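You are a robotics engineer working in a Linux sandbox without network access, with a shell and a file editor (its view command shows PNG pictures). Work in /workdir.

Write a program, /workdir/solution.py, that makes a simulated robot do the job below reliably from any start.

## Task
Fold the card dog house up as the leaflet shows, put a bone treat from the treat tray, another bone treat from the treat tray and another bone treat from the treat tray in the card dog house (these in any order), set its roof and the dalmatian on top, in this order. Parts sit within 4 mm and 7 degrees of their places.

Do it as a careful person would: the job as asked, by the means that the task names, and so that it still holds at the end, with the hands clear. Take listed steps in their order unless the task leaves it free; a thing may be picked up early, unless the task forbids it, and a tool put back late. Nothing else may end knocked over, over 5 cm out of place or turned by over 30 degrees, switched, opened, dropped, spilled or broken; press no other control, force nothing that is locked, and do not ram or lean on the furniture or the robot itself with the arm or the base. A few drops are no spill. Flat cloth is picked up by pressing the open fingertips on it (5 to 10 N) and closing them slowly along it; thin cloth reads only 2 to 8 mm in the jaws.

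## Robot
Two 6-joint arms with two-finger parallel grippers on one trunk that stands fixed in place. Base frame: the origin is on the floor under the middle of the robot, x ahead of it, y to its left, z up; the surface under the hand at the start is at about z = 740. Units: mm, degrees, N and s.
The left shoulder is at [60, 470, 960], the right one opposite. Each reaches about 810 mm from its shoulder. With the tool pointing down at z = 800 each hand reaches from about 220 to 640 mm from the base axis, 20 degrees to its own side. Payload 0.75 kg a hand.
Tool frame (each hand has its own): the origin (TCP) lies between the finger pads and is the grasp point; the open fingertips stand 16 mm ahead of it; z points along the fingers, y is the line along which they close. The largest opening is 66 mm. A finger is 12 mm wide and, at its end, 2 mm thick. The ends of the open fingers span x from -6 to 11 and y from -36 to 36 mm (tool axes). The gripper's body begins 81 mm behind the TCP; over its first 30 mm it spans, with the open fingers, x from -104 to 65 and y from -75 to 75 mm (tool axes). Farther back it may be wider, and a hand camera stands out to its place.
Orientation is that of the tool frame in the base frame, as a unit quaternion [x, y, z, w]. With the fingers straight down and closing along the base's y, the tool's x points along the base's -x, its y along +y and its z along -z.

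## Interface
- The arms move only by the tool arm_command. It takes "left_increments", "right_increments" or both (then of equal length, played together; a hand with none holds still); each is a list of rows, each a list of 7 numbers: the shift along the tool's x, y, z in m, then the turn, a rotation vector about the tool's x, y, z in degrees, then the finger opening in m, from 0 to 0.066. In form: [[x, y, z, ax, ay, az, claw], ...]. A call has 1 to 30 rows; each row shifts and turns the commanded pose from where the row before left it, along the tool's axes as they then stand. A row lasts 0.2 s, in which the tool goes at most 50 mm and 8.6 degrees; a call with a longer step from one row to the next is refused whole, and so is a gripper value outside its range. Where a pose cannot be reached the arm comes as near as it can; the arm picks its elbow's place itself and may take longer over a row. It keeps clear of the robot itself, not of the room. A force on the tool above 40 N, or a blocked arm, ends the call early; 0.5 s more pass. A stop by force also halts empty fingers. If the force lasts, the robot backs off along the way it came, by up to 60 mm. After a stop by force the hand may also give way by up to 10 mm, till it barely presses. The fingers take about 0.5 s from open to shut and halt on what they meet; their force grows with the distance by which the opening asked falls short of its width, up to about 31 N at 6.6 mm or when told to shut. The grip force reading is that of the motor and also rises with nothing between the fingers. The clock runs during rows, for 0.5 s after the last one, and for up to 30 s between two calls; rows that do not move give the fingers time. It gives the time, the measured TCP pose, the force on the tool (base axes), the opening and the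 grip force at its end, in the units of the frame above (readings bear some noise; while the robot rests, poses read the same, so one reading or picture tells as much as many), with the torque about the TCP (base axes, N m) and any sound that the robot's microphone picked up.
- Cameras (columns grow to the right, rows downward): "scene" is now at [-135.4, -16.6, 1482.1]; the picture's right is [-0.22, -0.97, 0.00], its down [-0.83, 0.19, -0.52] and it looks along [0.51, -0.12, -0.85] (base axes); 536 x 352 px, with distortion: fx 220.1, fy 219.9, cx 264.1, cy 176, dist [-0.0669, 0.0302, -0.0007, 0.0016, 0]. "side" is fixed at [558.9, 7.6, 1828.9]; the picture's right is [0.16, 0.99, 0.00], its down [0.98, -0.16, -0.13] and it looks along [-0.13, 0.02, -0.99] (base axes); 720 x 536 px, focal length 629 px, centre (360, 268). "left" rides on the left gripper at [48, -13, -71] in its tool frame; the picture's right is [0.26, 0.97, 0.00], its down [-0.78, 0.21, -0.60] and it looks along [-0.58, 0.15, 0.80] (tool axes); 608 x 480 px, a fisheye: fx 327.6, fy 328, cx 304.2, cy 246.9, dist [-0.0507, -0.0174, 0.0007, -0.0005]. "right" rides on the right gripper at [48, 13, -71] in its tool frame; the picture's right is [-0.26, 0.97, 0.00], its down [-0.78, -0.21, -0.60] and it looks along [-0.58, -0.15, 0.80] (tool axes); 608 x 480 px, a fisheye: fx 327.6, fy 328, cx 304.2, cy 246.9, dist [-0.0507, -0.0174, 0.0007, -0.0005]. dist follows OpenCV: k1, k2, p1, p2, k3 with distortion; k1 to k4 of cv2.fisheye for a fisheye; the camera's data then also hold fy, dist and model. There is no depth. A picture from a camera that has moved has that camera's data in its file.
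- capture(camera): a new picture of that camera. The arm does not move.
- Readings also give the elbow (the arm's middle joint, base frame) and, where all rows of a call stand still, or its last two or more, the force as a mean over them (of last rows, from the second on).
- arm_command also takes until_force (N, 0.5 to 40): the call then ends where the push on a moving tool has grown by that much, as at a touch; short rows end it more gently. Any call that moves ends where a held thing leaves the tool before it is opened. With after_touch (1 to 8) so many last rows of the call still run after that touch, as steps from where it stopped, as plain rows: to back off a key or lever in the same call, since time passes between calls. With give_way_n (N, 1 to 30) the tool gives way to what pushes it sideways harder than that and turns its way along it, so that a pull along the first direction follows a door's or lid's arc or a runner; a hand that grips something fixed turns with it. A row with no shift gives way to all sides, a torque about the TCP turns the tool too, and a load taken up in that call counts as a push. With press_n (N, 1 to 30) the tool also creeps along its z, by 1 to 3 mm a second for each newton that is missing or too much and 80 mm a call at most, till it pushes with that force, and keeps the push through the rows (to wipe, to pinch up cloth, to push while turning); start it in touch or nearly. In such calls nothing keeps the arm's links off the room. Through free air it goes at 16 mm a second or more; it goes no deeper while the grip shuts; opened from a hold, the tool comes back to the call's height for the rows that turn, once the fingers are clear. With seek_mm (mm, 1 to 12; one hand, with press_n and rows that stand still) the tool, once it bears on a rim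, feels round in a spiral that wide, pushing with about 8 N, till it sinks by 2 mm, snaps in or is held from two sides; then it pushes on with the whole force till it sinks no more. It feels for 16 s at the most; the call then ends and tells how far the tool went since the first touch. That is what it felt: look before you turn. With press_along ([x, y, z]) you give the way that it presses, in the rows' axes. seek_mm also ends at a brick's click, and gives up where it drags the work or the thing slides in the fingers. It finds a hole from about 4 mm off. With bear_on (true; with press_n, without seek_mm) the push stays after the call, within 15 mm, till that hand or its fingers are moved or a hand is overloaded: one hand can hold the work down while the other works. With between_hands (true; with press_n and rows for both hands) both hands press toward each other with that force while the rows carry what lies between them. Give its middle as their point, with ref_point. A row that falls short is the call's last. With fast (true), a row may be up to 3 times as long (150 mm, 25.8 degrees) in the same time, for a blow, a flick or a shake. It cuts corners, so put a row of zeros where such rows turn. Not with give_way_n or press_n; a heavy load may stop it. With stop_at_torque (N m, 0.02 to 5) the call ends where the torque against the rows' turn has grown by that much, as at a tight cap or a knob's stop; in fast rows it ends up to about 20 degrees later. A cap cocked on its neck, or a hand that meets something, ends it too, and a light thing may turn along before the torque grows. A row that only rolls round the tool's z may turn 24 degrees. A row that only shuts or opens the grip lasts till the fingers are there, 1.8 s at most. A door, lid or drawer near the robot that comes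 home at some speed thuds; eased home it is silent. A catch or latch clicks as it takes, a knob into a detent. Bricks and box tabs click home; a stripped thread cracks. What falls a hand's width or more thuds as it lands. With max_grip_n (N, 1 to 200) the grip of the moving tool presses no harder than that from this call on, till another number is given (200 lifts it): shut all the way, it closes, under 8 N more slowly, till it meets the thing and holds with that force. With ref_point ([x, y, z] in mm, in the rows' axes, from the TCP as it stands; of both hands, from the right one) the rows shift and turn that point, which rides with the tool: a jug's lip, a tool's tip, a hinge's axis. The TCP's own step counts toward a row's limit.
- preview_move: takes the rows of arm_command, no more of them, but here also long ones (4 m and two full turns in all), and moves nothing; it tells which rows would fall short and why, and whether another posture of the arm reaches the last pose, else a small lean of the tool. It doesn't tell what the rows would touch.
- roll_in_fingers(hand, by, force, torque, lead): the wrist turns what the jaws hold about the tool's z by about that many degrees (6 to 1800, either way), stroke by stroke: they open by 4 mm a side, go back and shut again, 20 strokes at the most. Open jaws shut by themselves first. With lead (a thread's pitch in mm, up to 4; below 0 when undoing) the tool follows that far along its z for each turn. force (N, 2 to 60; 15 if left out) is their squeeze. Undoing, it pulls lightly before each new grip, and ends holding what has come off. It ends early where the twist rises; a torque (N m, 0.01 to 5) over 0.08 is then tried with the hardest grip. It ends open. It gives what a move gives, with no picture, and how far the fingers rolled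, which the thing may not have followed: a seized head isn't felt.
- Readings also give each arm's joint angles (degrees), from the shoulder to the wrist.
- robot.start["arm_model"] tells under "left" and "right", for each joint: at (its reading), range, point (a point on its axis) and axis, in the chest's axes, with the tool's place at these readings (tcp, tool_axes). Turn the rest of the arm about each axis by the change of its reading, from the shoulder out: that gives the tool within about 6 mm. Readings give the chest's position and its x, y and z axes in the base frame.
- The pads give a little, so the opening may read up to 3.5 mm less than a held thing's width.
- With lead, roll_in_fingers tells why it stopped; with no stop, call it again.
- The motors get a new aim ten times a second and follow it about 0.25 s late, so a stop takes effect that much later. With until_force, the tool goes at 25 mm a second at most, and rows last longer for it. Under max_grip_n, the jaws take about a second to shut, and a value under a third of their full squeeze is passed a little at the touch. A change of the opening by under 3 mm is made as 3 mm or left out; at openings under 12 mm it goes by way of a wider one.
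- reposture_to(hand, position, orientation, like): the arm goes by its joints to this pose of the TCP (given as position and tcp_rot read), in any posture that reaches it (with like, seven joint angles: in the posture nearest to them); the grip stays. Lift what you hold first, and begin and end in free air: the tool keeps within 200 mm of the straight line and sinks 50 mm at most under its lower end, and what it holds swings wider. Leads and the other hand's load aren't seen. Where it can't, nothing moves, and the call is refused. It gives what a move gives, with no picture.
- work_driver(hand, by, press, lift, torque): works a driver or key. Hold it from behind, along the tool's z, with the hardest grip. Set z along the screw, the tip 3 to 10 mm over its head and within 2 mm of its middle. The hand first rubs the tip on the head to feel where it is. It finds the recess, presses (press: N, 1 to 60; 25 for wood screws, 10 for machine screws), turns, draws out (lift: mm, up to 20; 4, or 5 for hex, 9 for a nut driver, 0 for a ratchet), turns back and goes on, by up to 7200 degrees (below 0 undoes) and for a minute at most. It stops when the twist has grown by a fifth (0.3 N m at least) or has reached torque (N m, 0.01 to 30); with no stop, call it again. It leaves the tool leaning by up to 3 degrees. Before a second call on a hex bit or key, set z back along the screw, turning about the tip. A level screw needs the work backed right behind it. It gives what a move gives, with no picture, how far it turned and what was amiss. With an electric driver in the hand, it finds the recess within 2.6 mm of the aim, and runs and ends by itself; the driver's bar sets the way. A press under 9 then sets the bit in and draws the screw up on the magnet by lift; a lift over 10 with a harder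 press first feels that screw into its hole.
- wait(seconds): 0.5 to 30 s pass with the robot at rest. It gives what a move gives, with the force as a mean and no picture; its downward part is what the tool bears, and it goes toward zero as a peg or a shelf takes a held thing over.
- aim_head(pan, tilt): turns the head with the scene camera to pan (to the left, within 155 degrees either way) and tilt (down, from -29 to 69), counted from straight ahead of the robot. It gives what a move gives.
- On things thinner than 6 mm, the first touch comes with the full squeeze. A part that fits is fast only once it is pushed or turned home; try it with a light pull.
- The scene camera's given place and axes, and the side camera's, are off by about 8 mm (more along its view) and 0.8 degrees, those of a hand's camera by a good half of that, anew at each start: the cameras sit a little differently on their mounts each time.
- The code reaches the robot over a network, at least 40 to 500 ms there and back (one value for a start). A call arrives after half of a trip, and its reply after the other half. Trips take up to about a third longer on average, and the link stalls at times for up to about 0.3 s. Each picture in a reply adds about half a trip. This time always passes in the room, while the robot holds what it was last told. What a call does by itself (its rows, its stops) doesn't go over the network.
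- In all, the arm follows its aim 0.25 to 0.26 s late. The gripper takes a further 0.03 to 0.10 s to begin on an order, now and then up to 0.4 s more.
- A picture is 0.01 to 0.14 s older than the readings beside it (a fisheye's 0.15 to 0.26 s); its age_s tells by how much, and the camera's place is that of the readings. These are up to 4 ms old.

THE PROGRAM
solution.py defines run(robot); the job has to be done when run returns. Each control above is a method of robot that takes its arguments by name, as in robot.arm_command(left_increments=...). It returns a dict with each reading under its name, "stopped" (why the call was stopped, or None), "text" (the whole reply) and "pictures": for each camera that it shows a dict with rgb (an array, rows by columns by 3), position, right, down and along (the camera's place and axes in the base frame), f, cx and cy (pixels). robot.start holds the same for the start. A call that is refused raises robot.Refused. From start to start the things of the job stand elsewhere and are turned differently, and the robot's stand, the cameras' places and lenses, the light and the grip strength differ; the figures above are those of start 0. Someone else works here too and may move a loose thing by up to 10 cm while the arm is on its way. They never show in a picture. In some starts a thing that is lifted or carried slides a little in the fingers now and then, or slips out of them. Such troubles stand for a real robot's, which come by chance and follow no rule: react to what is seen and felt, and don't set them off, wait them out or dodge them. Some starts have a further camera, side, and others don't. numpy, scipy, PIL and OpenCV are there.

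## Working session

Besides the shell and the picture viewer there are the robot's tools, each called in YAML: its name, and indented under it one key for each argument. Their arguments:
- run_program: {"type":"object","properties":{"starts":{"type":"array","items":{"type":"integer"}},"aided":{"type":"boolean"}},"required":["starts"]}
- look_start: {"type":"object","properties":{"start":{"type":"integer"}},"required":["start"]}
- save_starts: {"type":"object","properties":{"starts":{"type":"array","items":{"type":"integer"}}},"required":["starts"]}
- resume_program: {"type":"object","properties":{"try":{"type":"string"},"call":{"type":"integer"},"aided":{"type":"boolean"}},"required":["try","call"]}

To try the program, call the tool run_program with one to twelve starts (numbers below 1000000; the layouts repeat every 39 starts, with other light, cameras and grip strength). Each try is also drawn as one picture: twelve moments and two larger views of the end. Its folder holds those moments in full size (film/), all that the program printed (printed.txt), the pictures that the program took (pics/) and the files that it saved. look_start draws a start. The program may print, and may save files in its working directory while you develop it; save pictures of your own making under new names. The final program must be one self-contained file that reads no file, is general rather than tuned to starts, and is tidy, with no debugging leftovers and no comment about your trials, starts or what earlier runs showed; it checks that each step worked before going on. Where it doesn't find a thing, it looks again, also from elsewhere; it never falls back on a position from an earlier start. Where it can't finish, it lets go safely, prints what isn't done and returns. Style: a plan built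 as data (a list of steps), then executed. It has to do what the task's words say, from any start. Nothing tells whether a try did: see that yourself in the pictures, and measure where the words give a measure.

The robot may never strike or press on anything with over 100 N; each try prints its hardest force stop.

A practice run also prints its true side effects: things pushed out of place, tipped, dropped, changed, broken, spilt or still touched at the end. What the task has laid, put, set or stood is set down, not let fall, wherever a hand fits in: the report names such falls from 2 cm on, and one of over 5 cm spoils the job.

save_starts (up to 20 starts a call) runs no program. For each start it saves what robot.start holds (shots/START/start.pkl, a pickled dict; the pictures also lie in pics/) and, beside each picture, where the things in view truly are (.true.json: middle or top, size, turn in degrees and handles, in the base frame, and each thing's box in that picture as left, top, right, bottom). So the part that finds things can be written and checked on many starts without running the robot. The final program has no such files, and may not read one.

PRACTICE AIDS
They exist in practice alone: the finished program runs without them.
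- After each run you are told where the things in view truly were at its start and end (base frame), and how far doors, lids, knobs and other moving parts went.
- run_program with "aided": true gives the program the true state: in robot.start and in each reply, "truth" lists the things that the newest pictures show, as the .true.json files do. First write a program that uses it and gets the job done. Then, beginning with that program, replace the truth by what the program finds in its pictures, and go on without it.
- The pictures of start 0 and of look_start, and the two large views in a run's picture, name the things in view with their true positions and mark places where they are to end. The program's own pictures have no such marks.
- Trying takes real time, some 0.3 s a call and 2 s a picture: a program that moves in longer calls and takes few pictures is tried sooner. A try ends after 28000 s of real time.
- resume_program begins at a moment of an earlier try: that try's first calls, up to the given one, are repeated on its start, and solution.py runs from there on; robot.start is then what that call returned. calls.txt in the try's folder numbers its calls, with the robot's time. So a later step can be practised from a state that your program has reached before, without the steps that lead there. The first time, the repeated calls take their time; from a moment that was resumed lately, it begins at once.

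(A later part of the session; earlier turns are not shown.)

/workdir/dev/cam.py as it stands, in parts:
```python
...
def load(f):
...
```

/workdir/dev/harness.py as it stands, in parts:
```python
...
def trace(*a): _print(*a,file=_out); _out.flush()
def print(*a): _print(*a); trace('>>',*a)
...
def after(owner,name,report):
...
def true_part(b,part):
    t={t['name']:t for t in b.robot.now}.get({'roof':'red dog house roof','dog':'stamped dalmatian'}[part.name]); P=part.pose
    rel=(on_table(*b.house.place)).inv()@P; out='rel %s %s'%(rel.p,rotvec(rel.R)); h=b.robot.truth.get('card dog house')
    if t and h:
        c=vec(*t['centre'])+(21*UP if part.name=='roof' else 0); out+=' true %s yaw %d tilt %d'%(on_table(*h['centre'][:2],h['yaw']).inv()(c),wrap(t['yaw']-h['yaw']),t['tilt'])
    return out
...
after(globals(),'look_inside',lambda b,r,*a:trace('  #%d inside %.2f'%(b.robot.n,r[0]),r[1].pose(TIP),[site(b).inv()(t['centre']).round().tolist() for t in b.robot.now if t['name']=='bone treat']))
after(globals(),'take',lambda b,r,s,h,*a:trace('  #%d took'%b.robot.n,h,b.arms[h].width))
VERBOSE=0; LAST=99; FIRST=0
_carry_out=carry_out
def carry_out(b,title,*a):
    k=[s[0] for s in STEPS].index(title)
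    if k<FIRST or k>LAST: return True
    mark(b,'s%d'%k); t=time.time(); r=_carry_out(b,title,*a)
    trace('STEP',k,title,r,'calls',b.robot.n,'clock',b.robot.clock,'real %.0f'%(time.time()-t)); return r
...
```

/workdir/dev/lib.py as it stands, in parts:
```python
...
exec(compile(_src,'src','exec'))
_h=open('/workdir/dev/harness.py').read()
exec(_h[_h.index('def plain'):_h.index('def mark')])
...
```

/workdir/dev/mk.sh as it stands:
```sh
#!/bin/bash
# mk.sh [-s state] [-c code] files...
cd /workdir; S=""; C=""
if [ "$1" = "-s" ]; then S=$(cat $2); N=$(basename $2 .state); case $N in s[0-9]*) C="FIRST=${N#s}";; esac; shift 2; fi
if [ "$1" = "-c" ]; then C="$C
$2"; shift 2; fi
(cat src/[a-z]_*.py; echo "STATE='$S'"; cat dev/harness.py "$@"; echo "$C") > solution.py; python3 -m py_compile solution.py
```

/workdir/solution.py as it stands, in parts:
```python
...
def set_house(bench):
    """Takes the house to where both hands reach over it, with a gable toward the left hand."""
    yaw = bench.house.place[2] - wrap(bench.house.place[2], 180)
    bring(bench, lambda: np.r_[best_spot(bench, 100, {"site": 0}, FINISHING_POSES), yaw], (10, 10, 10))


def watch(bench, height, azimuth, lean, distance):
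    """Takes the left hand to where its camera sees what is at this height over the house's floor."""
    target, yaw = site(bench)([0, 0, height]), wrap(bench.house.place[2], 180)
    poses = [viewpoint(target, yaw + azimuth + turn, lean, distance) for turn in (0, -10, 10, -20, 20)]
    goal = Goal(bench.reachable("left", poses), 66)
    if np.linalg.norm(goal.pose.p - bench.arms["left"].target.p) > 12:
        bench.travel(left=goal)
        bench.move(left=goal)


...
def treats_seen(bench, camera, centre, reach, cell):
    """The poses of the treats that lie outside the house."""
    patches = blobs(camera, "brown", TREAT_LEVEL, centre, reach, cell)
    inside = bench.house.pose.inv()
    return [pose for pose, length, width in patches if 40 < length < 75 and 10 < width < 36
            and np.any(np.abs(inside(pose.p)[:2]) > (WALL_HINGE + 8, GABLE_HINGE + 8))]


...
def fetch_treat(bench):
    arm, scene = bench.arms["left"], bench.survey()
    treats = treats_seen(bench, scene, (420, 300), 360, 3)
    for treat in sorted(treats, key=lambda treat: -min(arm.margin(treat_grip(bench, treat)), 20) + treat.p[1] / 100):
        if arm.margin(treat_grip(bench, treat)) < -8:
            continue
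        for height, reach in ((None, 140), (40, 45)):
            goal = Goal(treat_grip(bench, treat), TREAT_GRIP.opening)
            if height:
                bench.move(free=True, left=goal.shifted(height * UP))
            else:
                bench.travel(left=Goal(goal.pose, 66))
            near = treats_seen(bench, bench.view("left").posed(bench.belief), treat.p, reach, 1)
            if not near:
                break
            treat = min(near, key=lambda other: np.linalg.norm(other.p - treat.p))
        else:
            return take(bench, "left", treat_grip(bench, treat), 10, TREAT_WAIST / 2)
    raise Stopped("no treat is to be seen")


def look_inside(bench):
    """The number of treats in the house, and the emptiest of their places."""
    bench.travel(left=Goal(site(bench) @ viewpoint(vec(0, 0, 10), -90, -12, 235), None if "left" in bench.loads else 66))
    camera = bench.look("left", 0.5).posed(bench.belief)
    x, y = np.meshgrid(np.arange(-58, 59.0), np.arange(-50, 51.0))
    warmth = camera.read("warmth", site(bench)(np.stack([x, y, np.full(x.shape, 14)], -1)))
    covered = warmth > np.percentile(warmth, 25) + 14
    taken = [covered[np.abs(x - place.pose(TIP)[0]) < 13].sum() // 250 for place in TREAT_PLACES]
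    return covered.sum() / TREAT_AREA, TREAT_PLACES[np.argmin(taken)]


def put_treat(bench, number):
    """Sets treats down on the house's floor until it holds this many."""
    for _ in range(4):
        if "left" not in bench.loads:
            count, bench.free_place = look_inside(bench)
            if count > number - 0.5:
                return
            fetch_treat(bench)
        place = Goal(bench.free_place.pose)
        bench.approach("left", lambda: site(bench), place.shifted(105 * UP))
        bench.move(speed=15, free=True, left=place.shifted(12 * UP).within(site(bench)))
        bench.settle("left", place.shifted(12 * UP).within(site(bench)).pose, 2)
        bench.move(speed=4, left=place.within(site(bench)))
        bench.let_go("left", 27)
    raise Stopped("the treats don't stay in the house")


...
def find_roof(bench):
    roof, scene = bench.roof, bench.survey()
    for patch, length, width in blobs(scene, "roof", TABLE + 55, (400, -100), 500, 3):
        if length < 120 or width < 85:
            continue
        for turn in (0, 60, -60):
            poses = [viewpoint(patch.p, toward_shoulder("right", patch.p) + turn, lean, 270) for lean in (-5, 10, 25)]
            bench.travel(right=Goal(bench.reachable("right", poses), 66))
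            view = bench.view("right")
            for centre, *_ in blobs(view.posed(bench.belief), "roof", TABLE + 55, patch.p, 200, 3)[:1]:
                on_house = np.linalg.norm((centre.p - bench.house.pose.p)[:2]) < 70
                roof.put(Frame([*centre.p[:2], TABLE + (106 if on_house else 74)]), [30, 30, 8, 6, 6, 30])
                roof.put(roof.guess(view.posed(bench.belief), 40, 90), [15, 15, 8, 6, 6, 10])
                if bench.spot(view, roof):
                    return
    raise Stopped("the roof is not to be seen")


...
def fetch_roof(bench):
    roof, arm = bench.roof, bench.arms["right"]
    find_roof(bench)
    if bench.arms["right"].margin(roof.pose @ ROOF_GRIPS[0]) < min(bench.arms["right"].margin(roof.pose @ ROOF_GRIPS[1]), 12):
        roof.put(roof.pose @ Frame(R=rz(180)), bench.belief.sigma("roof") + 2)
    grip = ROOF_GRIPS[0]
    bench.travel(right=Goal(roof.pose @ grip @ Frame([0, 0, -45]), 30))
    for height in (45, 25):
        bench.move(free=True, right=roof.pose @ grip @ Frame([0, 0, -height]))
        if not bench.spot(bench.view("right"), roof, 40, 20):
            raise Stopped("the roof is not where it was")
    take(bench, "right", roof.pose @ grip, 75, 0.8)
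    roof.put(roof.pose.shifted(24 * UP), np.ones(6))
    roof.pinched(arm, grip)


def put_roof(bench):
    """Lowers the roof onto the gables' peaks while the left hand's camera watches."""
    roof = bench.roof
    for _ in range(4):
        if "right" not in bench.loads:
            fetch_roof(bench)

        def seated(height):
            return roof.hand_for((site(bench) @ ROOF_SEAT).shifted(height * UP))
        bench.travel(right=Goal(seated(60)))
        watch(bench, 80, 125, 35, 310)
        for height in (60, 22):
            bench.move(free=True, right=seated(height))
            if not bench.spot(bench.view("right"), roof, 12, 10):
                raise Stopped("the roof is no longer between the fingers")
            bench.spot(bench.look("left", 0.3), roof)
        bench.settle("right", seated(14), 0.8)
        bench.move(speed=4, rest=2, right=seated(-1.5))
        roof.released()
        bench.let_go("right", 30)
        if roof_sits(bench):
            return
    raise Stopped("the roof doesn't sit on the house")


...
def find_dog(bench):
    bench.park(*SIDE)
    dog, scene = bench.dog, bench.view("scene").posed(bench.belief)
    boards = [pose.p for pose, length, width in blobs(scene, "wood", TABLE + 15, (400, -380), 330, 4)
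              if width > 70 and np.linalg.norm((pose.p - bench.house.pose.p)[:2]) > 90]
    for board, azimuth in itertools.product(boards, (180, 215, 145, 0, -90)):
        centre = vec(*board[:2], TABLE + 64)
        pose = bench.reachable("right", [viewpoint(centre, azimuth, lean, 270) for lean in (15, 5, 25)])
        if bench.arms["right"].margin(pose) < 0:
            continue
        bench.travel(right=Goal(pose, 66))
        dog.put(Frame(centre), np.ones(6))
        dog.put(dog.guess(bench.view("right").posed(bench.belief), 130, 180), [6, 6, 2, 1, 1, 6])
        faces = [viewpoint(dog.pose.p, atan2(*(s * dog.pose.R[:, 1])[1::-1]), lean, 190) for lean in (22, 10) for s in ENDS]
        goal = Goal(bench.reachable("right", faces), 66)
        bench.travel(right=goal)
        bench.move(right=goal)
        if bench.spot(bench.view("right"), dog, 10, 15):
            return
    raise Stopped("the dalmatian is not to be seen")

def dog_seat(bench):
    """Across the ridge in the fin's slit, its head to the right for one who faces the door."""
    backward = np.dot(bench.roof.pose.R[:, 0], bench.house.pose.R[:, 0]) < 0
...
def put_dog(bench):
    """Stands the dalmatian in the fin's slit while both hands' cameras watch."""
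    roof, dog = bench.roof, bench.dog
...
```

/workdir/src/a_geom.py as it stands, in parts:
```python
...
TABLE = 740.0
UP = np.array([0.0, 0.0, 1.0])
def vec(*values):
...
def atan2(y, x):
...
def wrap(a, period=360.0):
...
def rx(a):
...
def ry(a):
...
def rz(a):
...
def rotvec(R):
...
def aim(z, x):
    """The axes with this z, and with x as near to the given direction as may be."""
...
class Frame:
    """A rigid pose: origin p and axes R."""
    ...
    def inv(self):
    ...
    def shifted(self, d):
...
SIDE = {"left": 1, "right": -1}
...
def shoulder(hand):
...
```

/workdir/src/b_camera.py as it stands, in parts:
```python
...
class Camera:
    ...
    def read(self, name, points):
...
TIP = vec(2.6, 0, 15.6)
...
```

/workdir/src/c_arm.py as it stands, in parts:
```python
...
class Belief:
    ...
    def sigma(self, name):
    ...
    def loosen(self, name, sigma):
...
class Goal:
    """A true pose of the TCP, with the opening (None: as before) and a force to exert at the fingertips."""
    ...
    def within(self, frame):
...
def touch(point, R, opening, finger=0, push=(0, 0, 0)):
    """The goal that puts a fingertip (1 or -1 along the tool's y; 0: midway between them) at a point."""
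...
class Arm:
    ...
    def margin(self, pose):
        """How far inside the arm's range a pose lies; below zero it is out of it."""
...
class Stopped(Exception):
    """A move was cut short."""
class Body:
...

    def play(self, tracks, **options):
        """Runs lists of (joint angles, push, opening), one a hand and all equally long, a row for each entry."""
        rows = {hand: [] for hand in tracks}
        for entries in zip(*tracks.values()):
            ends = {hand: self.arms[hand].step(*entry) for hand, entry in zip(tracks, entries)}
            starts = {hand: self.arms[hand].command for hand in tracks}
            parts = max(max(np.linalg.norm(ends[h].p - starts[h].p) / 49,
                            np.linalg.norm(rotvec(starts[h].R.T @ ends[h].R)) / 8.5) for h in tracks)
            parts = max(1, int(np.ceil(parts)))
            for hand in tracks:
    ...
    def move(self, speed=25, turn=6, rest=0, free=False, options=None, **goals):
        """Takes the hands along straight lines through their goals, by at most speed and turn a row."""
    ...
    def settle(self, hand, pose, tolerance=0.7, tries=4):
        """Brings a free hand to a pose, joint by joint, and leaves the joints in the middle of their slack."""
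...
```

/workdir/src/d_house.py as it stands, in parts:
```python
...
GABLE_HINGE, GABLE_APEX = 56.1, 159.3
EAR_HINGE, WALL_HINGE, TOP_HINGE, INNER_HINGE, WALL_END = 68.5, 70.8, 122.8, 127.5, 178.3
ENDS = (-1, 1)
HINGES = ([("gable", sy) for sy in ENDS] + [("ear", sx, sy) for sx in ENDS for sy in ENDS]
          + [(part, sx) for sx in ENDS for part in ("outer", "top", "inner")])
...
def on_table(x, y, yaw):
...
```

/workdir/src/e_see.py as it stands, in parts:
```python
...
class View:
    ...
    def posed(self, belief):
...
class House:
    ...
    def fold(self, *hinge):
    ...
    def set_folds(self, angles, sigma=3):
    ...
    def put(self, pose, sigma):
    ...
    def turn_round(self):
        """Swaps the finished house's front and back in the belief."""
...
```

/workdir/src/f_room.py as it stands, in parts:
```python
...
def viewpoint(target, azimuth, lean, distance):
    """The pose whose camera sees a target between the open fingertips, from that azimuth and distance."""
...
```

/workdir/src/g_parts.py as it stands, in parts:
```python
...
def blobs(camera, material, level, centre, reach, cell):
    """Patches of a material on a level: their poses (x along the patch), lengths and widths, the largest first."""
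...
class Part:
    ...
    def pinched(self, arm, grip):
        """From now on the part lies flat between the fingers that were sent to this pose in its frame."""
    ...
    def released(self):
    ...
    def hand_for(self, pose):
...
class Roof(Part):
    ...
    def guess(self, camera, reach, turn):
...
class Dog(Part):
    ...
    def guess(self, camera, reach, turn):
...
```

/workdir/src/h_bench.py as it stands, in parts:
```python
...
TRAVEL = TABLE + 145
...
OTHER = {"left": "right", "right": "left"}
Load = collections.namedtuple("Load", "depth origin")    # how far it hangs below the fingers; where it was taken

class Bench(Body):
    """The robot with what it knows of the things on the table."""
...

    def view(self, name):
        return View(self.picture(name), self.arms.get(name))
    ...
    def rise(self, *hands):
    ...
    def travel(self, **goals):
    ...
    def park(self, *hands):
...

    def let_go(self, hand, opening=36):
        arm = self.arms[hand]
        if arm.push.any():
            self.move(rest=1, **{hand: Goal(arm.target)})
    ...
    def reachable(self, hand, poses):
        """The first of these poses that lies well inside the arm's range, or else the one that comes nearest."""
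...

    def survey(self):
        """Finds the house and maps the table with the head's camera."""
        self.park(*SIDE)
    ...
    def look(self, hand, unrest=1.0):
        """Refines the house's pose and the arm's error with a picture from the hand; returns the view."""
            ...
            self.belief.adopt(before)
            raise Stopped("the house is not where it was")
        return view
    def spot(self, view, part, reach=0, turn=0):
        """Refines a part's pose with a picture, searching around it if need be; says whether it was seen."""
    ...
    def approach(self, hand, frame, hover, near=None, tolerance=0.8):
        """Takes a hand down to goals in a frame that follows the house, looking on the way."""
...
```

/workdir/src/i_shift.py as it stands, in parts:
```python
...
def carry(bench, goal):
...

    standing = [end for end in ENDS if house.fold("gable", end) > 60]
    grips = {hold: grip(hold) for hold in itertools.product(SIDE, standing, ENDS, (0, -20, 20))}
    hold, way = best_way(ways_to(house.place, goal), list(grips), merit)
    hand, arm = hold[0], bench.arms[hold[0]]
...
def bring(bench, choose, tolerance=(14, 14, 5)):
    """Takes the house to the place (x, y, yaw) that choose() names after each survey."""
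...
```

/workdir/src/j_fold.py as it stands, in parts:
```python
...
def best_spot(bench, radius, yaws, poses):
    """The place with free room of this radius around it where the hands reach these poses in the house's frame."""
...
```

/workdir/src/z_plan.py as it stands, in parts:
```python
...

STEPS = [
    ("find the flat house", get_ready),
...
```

View /workdir/v/a.png

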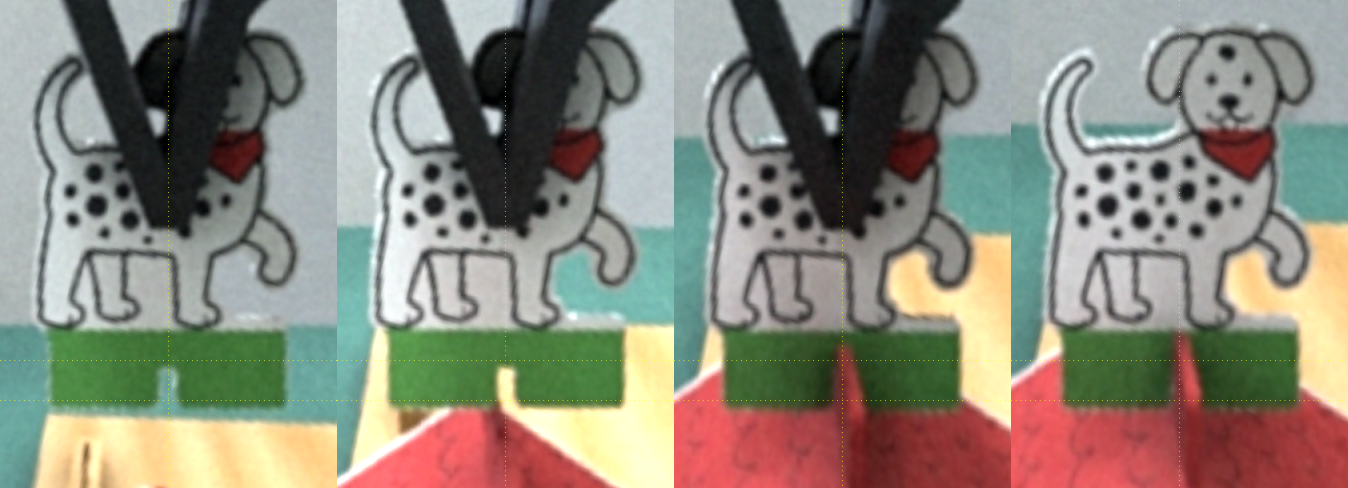

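```bash
cd /workdir && cat > src/k_fill.py <<'E'


# ---------------------------------------------------------------- the finished house
# It stands with a gable toward the left hand. Goals are given in its site:
# the house's frame, turned so that its y points to the left.

TREAT_LEVEL, TREAT_AREA = TABLE + 13, 1070
TREAT_GRIP = touch([0, 0, -4], ry(-5) @ aim(-UP, [1, 0, 0]), 38)
TREAT_PLACES = [Goal(touch([x, 4, 5], rz(-90) @ rx(lean) @ TREAT_GRIP.pose.R, 0).pose) for x, lean in ((0, -5), (-32, -10), (32, 10))]
ROOF_SEAT = Frame([0, 0, GABLE_APEX - GABLE_HINGE + 1.5])
ROOF_GRIP = touch([0, 0, 7], aim(-UP, [0, -1, 0]), 30).pose
DOG_SEAT = Frame([0, 0, 51.5])
DOG_GRIPS = [touch([0, 0, -4], aim(-UP, [s, 0, 0]), 30).pose for s in ENDS]
HALF_TURN = Frame(R=rz(180))
FINISHING_POSES = ([("site", "left", place.shifted(d * UP)) for place in TREAT_PLACES for d in (0, 110)]
                   + [("site", "right", Goal(ROOF_SEAT @ DOG_SEAT @ grip).shifted(50 * UP)) for grip in DOG_GRIPS])


def site(bench):
    return on_table(*bench.house.place[:2], wrap(bench.house.place[2], 180))


def set_house(bench):
    """Takes the house to where both hands reach over it, with a gable toward the left hand."""
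    def choose():
        yaw = bench.house.place[2]
        return np.r_[best_spot(bench, 100, {"site": 0}, FINISHING_POSES), yaw - wrap(yaw, 180)]
    bring(bench, choose, (12, 12, 10))


def watch(bench, height, azimuth, lean, distance):
    """Takes the left hand to where its camera sees what is at this height over the house's floor."""
    target, yaw = site(bench)([0, 0, height]), wrap(bench.house.place[2], 180)
    poses = [viewpoint(target, yaw + azimuth + turn, lean, distance) for turn in (0, -10, 10, -20, 20)]
    goal = Goal(bench.reachable("left", poses), 66)
    if np.linalg.norm(goal.pose.p - bench.arms["left"].target.p) > 12:
        bench.travel(left=goal)
        bench.move(left=goal)


def find_door(bench):
    """Sets the house in place and tells its door gable from the other by the dark print."""
    bench.house.set_folds(dict.fromkeys(HINGES, 90), 0.4)
    set_house(bench)
    watch(bench, 40, 90, 30, 230)
    camera = bench.look("left").posed(bench.belief)

    def brightness(xs, zs):
        return np.median(camera.read("grey", site(bench)([(x, GABLE_HINGE + 1, z) for x in xs for z in zs])))
    door_to_the_left = brightness((-12, -6, 6, 12), (6, 12, 18)) < 0.7 * brightness((-50, -42, 42, 50), (10, 25, 40))
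    if door_to_the_left == (abs(wrap(bench.house.place[2])) < 90):
        bench.house.turn_round()


# ---------------------------------------------------------------- the treats

def treats_seen(bench, camera, centre, reach, cell):
    """The poses of the treats that lie outside the house."""
    patches = blobs(camera, "brown", TREAT_LEVEL, centre, reach, cell)
    inside = bench.house.pose.inv()
    return [pose for pose, length, width in patches if 40 < length < 75 and 10 < width < 36
            and np.any(np.abs(inside(pose.p)[:2]) > (WALL_HINGE + 8, GABLE_HINGE + 8))]


def treat_grip(bench, treat):
    return bench.reachable("left", [treat @ Frame(R=rz(turn)) @ TREAT_GRIP.pose for turn in (0, 180)])


def fetch_treat(bench):
    arm, scene = bench.arms["left"], bench.survey()
    treats = treats_seen(bench, scene, (420, 300), 360, 3)
    for treat in sorted(treats, key=lambda treat: -min(arm.margin(treat_grip(bench, treat)), 20) + treat.p[1] / 100):
        if arm.margin(treat_grip(bench, treat)) < -8:
            continue
        for height, reach in ((None, 140), (40, 45)):
            goal = Goal(treat_grip(bench, treat), TREAT_GRIP.opening)
            if height:
                bench.move(free=True, left=goal.shifted(height * UP))
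            else:
                bench.travel(left=Goal(goal.pose, 66))
            near = treats_seen(bench, bench.view("left").posed(bench.belief), treat.p, reach, 1)
            if not near:
                break
            treat = min(near, key=lambda other: np.linalg.norm(other.p - treat.p))
        else:
            return bench.grasp("left", Load("treat", treat_grip(bench, treat), 10, 7))
    raise Stopped("no treat is to be seen")


def look_inside(bench):
    """The number of treats in the house, and the emptiest of their places."""
    bench.travel(left=Goal(site(bench) @ viewpoint(vec(0, 0, 10), -90, -12, 235), 66))
    camera = bench.look("left", 0.5).posed(bench.belief)
    x, y = np.meshgrid(np.arange(-58, 59.0), np.arange(-50, 51.0))
    warmth = camera.read("warmth", site(bench)(np.stack([x, y, np.full(x.shape, 14)], -1)))
    covered = warmth > np.percentile(warmth, 25) + 14
    taken = [covered[np.abs(x - place.pose(TIP)[0]) < 13].sum() // 200 for place in TREAT_PLACES]
    return covered.sum() / TREAT_AREA, TREAT_PLACES[np.argmin(taken)]


def put_treat(bench, number):
    """Sets treats down on the house's floor until it holds this many."""
    for _ in range(4):
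        if "left" not in bench.loads:
            count, bench.free_place = look_inside(bench)
            if count > number - 0.5:
                return
            fetch_treat(bench)
        place = bench.free_place
        bench.approach("left", lambda: site(bench), place.shifted(105 * UP))
        bench.move(speed=15, free=True, left=place.shifted(12 * UP).within(site(bench)))
        bench.settle("left", place.shifted(12 * UP).within(site(bench)).pose, 2)
        bench.move(speed=4, left=place.within(site(bench)))
        bench.let_go("left", 27)
    raise Stopped("the treats don't stay in the house")


# ---------------------------------------------------------------- the roof

def roof_patches(camera, centre, reach):
    return [pose for pose, length, width in blobs(camera, "roof", TABLE + 60, centre, reach, 3) if length > 120 and width > 85]


def find_roof(bench):
    roof = bench.roof
    for patch, turn in itertools.product(roof_patches(bench.overview(), (400, -100), 500), (0, 60, -60)):
        azimuth = atan2(*(shoulder("right") - patch.p)[1::-1]) + turn
        bench.travel(right=Goal(bench.reachable("right", [viewpoint(patch.p, azimuth, lean, 270) for lean in (-5, 10, 25)]), 66))
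        view = bench.view("right")
        for centre, *_ in blobs(view.posed(bench.belief), "roof", TABLE + 55, patch.p, 200, 3)[:1]:
            on_house = np.linalg.norm((centre.p - bench.house.pose.p)[:2]) < 70
            roof.put(Frame([*centre.p[:2], TABLE + (106 if on_house else 74)]), [30, 30, 8, 6, 6, 30])
            roof.put(roof.guess(view.posed(bench.belief), 40, 90), [15, 15, 8, 6, 6, 10])
            if bench.spot(view, roof):
                return
    raise Stopped("the roof is not to be seen")


def fetch_roof(bench):
    roof, arm = bench.roof, bench.arms["right"]
    find_roof(bench)
    if arm.margin(roof.pose @ ROOF_GRIP) < min(arm.margin(roof.pose @ HALF_TURN @ ROOF_GRIP), 12):
        roof.put(roof.pose @ HALF_TURN, bench.belief.sigma("roof") + 2)
    bench.travel(right=Goal(roof.pose @ ROOF_GRIP @ Frame([0, 0, -45]), 30))
    for height in (45, 25):
        bench.move(free=True, right=roof.pose @ ROOF_GRIP @ Frame([0, 0, -height]))
        if not bench.spot(bench.view("right"), roof, 40, 20):
            raise Stopped("the roof is not where it was")
    bench.grasp("right", Load("roof", roof.pose @ ROOF_GRIP, 75, 0.8), roof, ROOF_GRIP)


def sits(pose, seat):
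    off = seat.inv() @ pose
    return np.linalg.norm(off.p) < 3.2 and np.linalg.norm(rotvec(off.R)) < 4


def put_roof(bench):
    """Lowers the roof onto the gables' peaks while the left hand's camera watches."""
    roof = bench.roof

    def seated(height):
        return roof.hand_for((site(bench) @ ROOF_SEAT).shifted(height * UP))
    for _ in range(4):
        if "right" not in bench.loads:
            fetch_roof(bench)
        bench.travel(right=Goal(seated(60)))
        watch(bench, 80, 125, 35, 310)
        for height in (60, 22):
            bench.move(free=True, right=seated(height))
            if not bench.spot(bench.view("right"), roof, 16, 20):
                raise Stopped("the roof hangs awry")
            bench.spot(bench.look("left", 0.3), roof)
        bench.settle("right", seated(14), 0.8)
        bench.move(speed=4, rest=2, right=seated(-0.6))
        roof.released()
        bench.let_go("right", 30)
        if bench.spot(bench.view("right"), roof, 24, 15):
            bench.spot(bench.look("left", 0.5), roof)
            if sits(roof.pose, site(bench) @ ROOF_SEAT):
                return
    raise Stopped("the roof doesn't sit on the house")


def mind_house(bench):
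    """Finds the house again, unless the roof lies over it."""
    if "right" in bench.loads or not roof_patches(bench.overview(), bench.house.place, 120):
        set_house(bench)


def follow_roof(bench):
    """Finds the roof again with the head's camera, and the house under it."""
    roof, scene = bench.roof, bench.overview()
    backward = site(bench).inv() @ bench.house.pose
    roof.put(roof.guess(scene, 140, 45), np.ones(6))
    roof.put(roof.guess(scene, 24, 10), [8, 8, 3, 2, 2, 5])
    bench.house.put(roof.pose @ backward, [8, 8, 5])


# ---------------------------------------------------------------- the dalmatian

DOG_CLEAR = 24.0        # height over its seat at which its foot is clear of the fin
DOG_AIMS = [(0, 0), (0, 0), (0, 1.3), (0, -1.3), (1.3, 0), (-1.3, 0), (0, 2.6), (0, -2.6)]


def find_dog(bench):
    dog = bench.dog
    boards = [pose.p for pose, length, width in blobs(bench.overview(), "wood", TABLE + 15, (400, -380), 330, 4)
              if width > 70 and np.linalg.norm((pose.p - bench.house.pose.p)[:2]) > 90]
    for board, azimuth in itertools.product(boards, (180, 215, 145, 0, -90)):
        centre = vec(*board[:2], TABLE + 64)
        pose = bench.reachable("right", [viewpoint(centre, azimuth, lean, 270) for lean in (15, 5, 25)])
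        if bench.arms["right"].margin(pose) < 0:
            continue
        bench.travel(right=Goal(pose, 66))
        dog.put(Frame(centre), np.ones(6))
        dog.put(dog.guess(bench.view("right").posed(bench.belief), 130, 180), [6, 6, 2, 1, 1, 6])
        faces = [viewpoint(dog.pose.p, atan2(*(s * dog.pose.R[:, 1])[1::-1]), lean, 190) for lean in (22, 10) for s in ENDS]
        goal = Goal(bench.reachable("right", faces), 66)
        bench.travel(right=goal)
        bench.move(right=goal)
        if bench.spot(bench.view("right"), dog, 10, 15):
            return
    raise Stopped("the dalmatian is not to be seen")


def dog_seat(bench):
    """Across the ridge in the fin's slit, its head to the right for one who faces the door."""
    backward = np.dot(bench.roof.pose.R[:, 0], bench.house.pose.R[:, 0]) < 0
    return bench.roof.pose @ Frame(R=rz(180 * backward)) @ DOG_SEAT


def fetch_dog(bench):
    dog, arm = bench.dog, bench.arms["right"]
    grip = max(DOG_GRIPS, key=lambda grip: min(arm.margin(pose @ grip) for pose in (dog.pose, dog_seat(bench))))
    bench.travel(right=Goal(dog.pose @ grip, 30))
    bench.grasp("right", Load("dalmatian", dog.pose @ grip, 50, 0.5), dog, grip)
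    bench.clear_height = TRAVEL


def see_top(bench, hand):
    """Measures the roof, and with the left hand's camera the dalmatian too."""
    view = bench.view(hand)
    bench.belief.loosen("roof", [1.5, 1.5, 0.5, 0.7, 0.7, 1])
    if not bench.spot(view, bench.roof, 24, 15):
        raise Stopped("the house is not where it was")
    return hand == "left" and bench.spot(view, bench.dog, 12, 15)


def lower_dog(bench, aside):
    """Lowers the dalmatian's notch into the fin's slit, a little at a time; says whether it went home."""
    arm, dog = bench.arms["right"], bench.dog

    def seated(height):
        return dog.hand_for(dog_seat(bench) @ Frame([*aside, height]))
    for height in (DOG_CLEAR + 16, DOG_CLEAR + 5):
        bench.move(speed=10, free=True, right=seated(height))
        see_top(bench, "right")
        if not see_top(bench, "left"):
            raise Stopped("the dalmatian hangs awry")
    bench.settle("right", seated(DOG_CLEAR), 0.5)
    for height in (13, 3, -2.5):
        bench.move(speed=2.5, rest=2, right=seated(height))
        if arm.pose.p[2] - arm.target.p[2] > 5:
            break
    return see_top(bench, "left") and (dog_seat(bench).inv() @ dog.pose).p[2] < 3


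def put_dog(bench):
    """Stands the dalmatian in the fin's slit while both hands' cameras watch."""
    dog = bench.dog
    if "right" not in bench.loads:
        find_dog(bench)
    for _ in range(3):
        if "right" not in bench.loads:
            fetch_dog(bench)
        bench.travel(right=Goal(dog.hand_for(dog_seat(bench) @ Frame([0, 0, DOG_CLEAR + 16]))))
        watch(bench, 120, 95, 45, 240)
        if not any(lower_dog(bench, aside) for aside in DOG_AIMS):
            raise Stopped("the dalmatian doesn't go into the slit")
        dog.released()
        bench.clear_height = TABLE + 235
        bench.let_go("right", 30)
        if not see_top(bench, "left"):
            raise Stopped("the dalmatian is gone from the roof")
        if sits(dog.pose, dog_seat(bench)):
            return
    raise Stopped("the dalmatian doesn't stay upright")
E
python3 - <<'E'
def sub(f,a,b,n=1):
    s=open(f).read(); assert a in s,(f,a); open(f,'w').write(s.replace(a,b,n))
H='src/h_bench.py'
sub(H,'''Load = collections.namedtuple("Load", "depth origin")    # how far it hangs below the fingers; where it was taken''',
'''Load = collections.namedtuple("Load", "name origin depth least")    # where it was taken, how low it hangs, its least width''')
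sub(H,'''    def view(self, name):''','''    def play(self, tracks, **options):
        try:
            super().play(tracks, **options)
        finally:
            lost = [self.loads.pop(hand).name for hand in list(self.loads) if self.arms[hand].width < self.loads[hand].least]
        if lost:
            raise Stopped(f"the {lost[0]} is not between the fingers")

    def view(self, name):''')
sub(H,'''    def let_go(self, hand, opening=36):
        arm = self.arms[hand]
''','''    def grasp(self, hand, load, part=None, grip=None):
        """Goes down on a thing, shuts the fingers on it and lifts it."""
        above = load.origin @ Frame([0, 0, -12])
        self.move(free=True, **{hand: above})
        self.settle(hand, above, 1.2)
        self.move(speed=6, **{hand: load.origin})
        self.move(rest=3, **{hand: Goal(load.origin, 0)})
        self.loads[hand] = load
        if part:
            part.pinched(self.arms[hand], grip)
        self.move(speed=8, **{hand: load.origin.shifted(24 * UP)})

    def put_back(self, hand):
        origin = self.loads[hand].origin
        self.travel(**{hand: Goal(origin)})
        self.move(free=True, **{hand: origin.shifted(24 * UP)})
        self.settle(hand, origin.shifted(20 * UP))
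        self.move(speed=4, **{hand: origin})
        self.let_go(hand)

    def let_go(self, hand, opening=36):
        arm = self.arms[hand]
''')
sub(H,'''    def survey(self):
''','''    def overview(self):
        self.park(*SIDE)
        return self.view("scene").posed(self.belief)

    def survey(self):
''')
sub('src/i_shift.py','''itertools.product(SIDE, standing, ENDS, (0, -20, 20))}''','''itertools.product(free, standing, ENDS, (0, -20, 20))}''')
sub('src/i_shift.py','''    standing = [end for end in ENDS if house.fold("gable", end) > 60]
''','''    standing = [end for end in ENDS if house.fold("gable", end) > 60]
    free = [hand for hand in SIDE if hand not in bench.loads]
''')
s=open('src/z_plan.py').read()
s=s[:s.index('STEPS = [')]+'''Step = collections.namedtuple("Step", "title action details recover", defaults=((), None))
STEPS = [
    Step("find the flat house", get_ready),
    Step("raise the first gable", raise_gable, (1,)),
    Step("raise the second gable", raise_gable, (-1,)),
    Step("fold the ears of one side in", fold_ears, (1,)),
    Step("fold the ears of the other side in", fold_ears, (-1,)),
    Step("raise one wall and lock it over its ears", fold_wall, (-1,)),
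    Step("raise the other wall and lock it over its ears", fold_wall, (1,)),
    Step("set the house between the hands and find its door", find_door),
    Step("put the first treat in", put_treat, (1,), set_house),
    Step("put the second treat in", put_treat, (2,), set_house),
    Step("put the third treat in", put_treat, (3,), set_house),
    Step("set the roof on", put_roof, (), mind_house),
    Step("set the dalmatian on top", put_dog, (), follow_roof),
]
ATTEMPTS = 5


def draw_back(bench, keep_loads=True):
    """Takes both hands clear of the work."""
    for hand, arm in bench.arms.items():
        try:
            if hand not in bench.loads:
                bench.let_go(hand, max(arm.width, 24))
            elif keep_loads:
                bench.rise(hand)
            else:
                bench.put_back(hand)
        except (Stopped, bench.robot.Refused) as stop:
            print(f"Drawing the {hand} hand back: {stop}")


def carry_out(bench, step):
    for attempt in range(ATTEMPTS):
        try:
            if attempt and step.recover:
                step.recover(bench)
            step.action(bench, *step.details)
            return True
        except (Stopped, bench.robot.Refused) as stop:
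            print(f"Trying to {step.title}: {stop}")
            draw_back(bench)
    return False


def run(robot):
    bench = Bench(robot)
    for number, step in enumerate(STEPS):
        if not carry_out(bench, step):
            draw_back(bench, keep_loads=False)
            print("Not done: " + "; ".join(step.title for step in STEPS[number:]))
            return
    bench.park(*SIDE)
    print("All steps are done.")
'''
open('src/z_plan.py','w').write(s)
D='dev/harness.py'
sub(D,'''def carry_out(b,title,*a):
    k=''','''def carry_out(b,step):
    title=step.title; k=''')
sub(D,'_carry_out(b,title,*a)','_carry_out(b,step)')
sub(D,"after(globals(),'take',lambda b,r,s,h,*a:","after(Bench,'grasp',lambda b,r,s,h,*a:")
sub(D,"VERBOSE=0;","after(globals(),'lower_dog',lambda b,r,s,a:trace('  #%d lowered'%b.robot.n,a,r,(dog_seat(b).inv()@b.dog.pose).p,'lag',b.arms['right'].pose.p-b.arms['right'].target.p))\nVERBOSE=0;")
E
grep -n "left the tool" -r runs/*/trace.txt | head -3
```

```text
runs/033_start0/trace.txt:44:   #245 stopped stopped in row 10 (left hand): the held thing left the tool; the commanded pose is now the measured one
runs/033_start0/trace.txt:52:   #299 stopped stopped in row 8 (left hand): the held thing left the tool; the commanded pose is now the measured one
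runs/033_start1/trace.txt:45:   #250 stopped stopped in row 9 (left hand): the held thing left the tool; the commanded pose is now the measured one
```

```bash
cd /workdir && python3 - <<'E'
s=open('src/k_fill.py').read()
s=s[:s.index('def put_dog')]+'''def dog_on_roof(bench):
    watch(bench, *DOG_WATCH)
    bench.dog.put(dog_seat(bench), np.full(6, 4))
    return see_top(bench, "left")


def put_dog(bench):
    """Stands the dalmatian in the fin's slit while both hands' cameras watch."""
    dog = bench.dog
    for _ in range(4):
        if "right" not in bench.loads:
            if bench.clear_height == TRAVEL or not dog_on_roof(bench):
                find_dog(bench)
            elif sits(dog.pose, dog_seat(bench)):
                return
            fetch_dog(bench)
        bench.travel(right=Goal(dog.hand_for(dog_seat(bench) @ Frame([0, 0, DOG_CLEAR + 16]))))
        watch(bench, *DOG_WATCH)
        if not any(lower_dog(bench, aside) for aside in DOG_AIMS):
            raise Stopped("the dalmatian doesn't go into the slit")
        dog.released()
        bench.clear_height = TABLE + 235
        bench.let_go("right", 30)
    raise Stopped("the dalmatian doesn't stay upright")
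'''
s=s.replace('DOG_AIMS = [','DOG_WATCH = (120, 95, 45, 240)\nDOG_AIMS = [')
open('src/k_fill.py','w').write(s)
E
dev/mk.sh -c 'VERBOSE=0'
```

```text
(no output)
```

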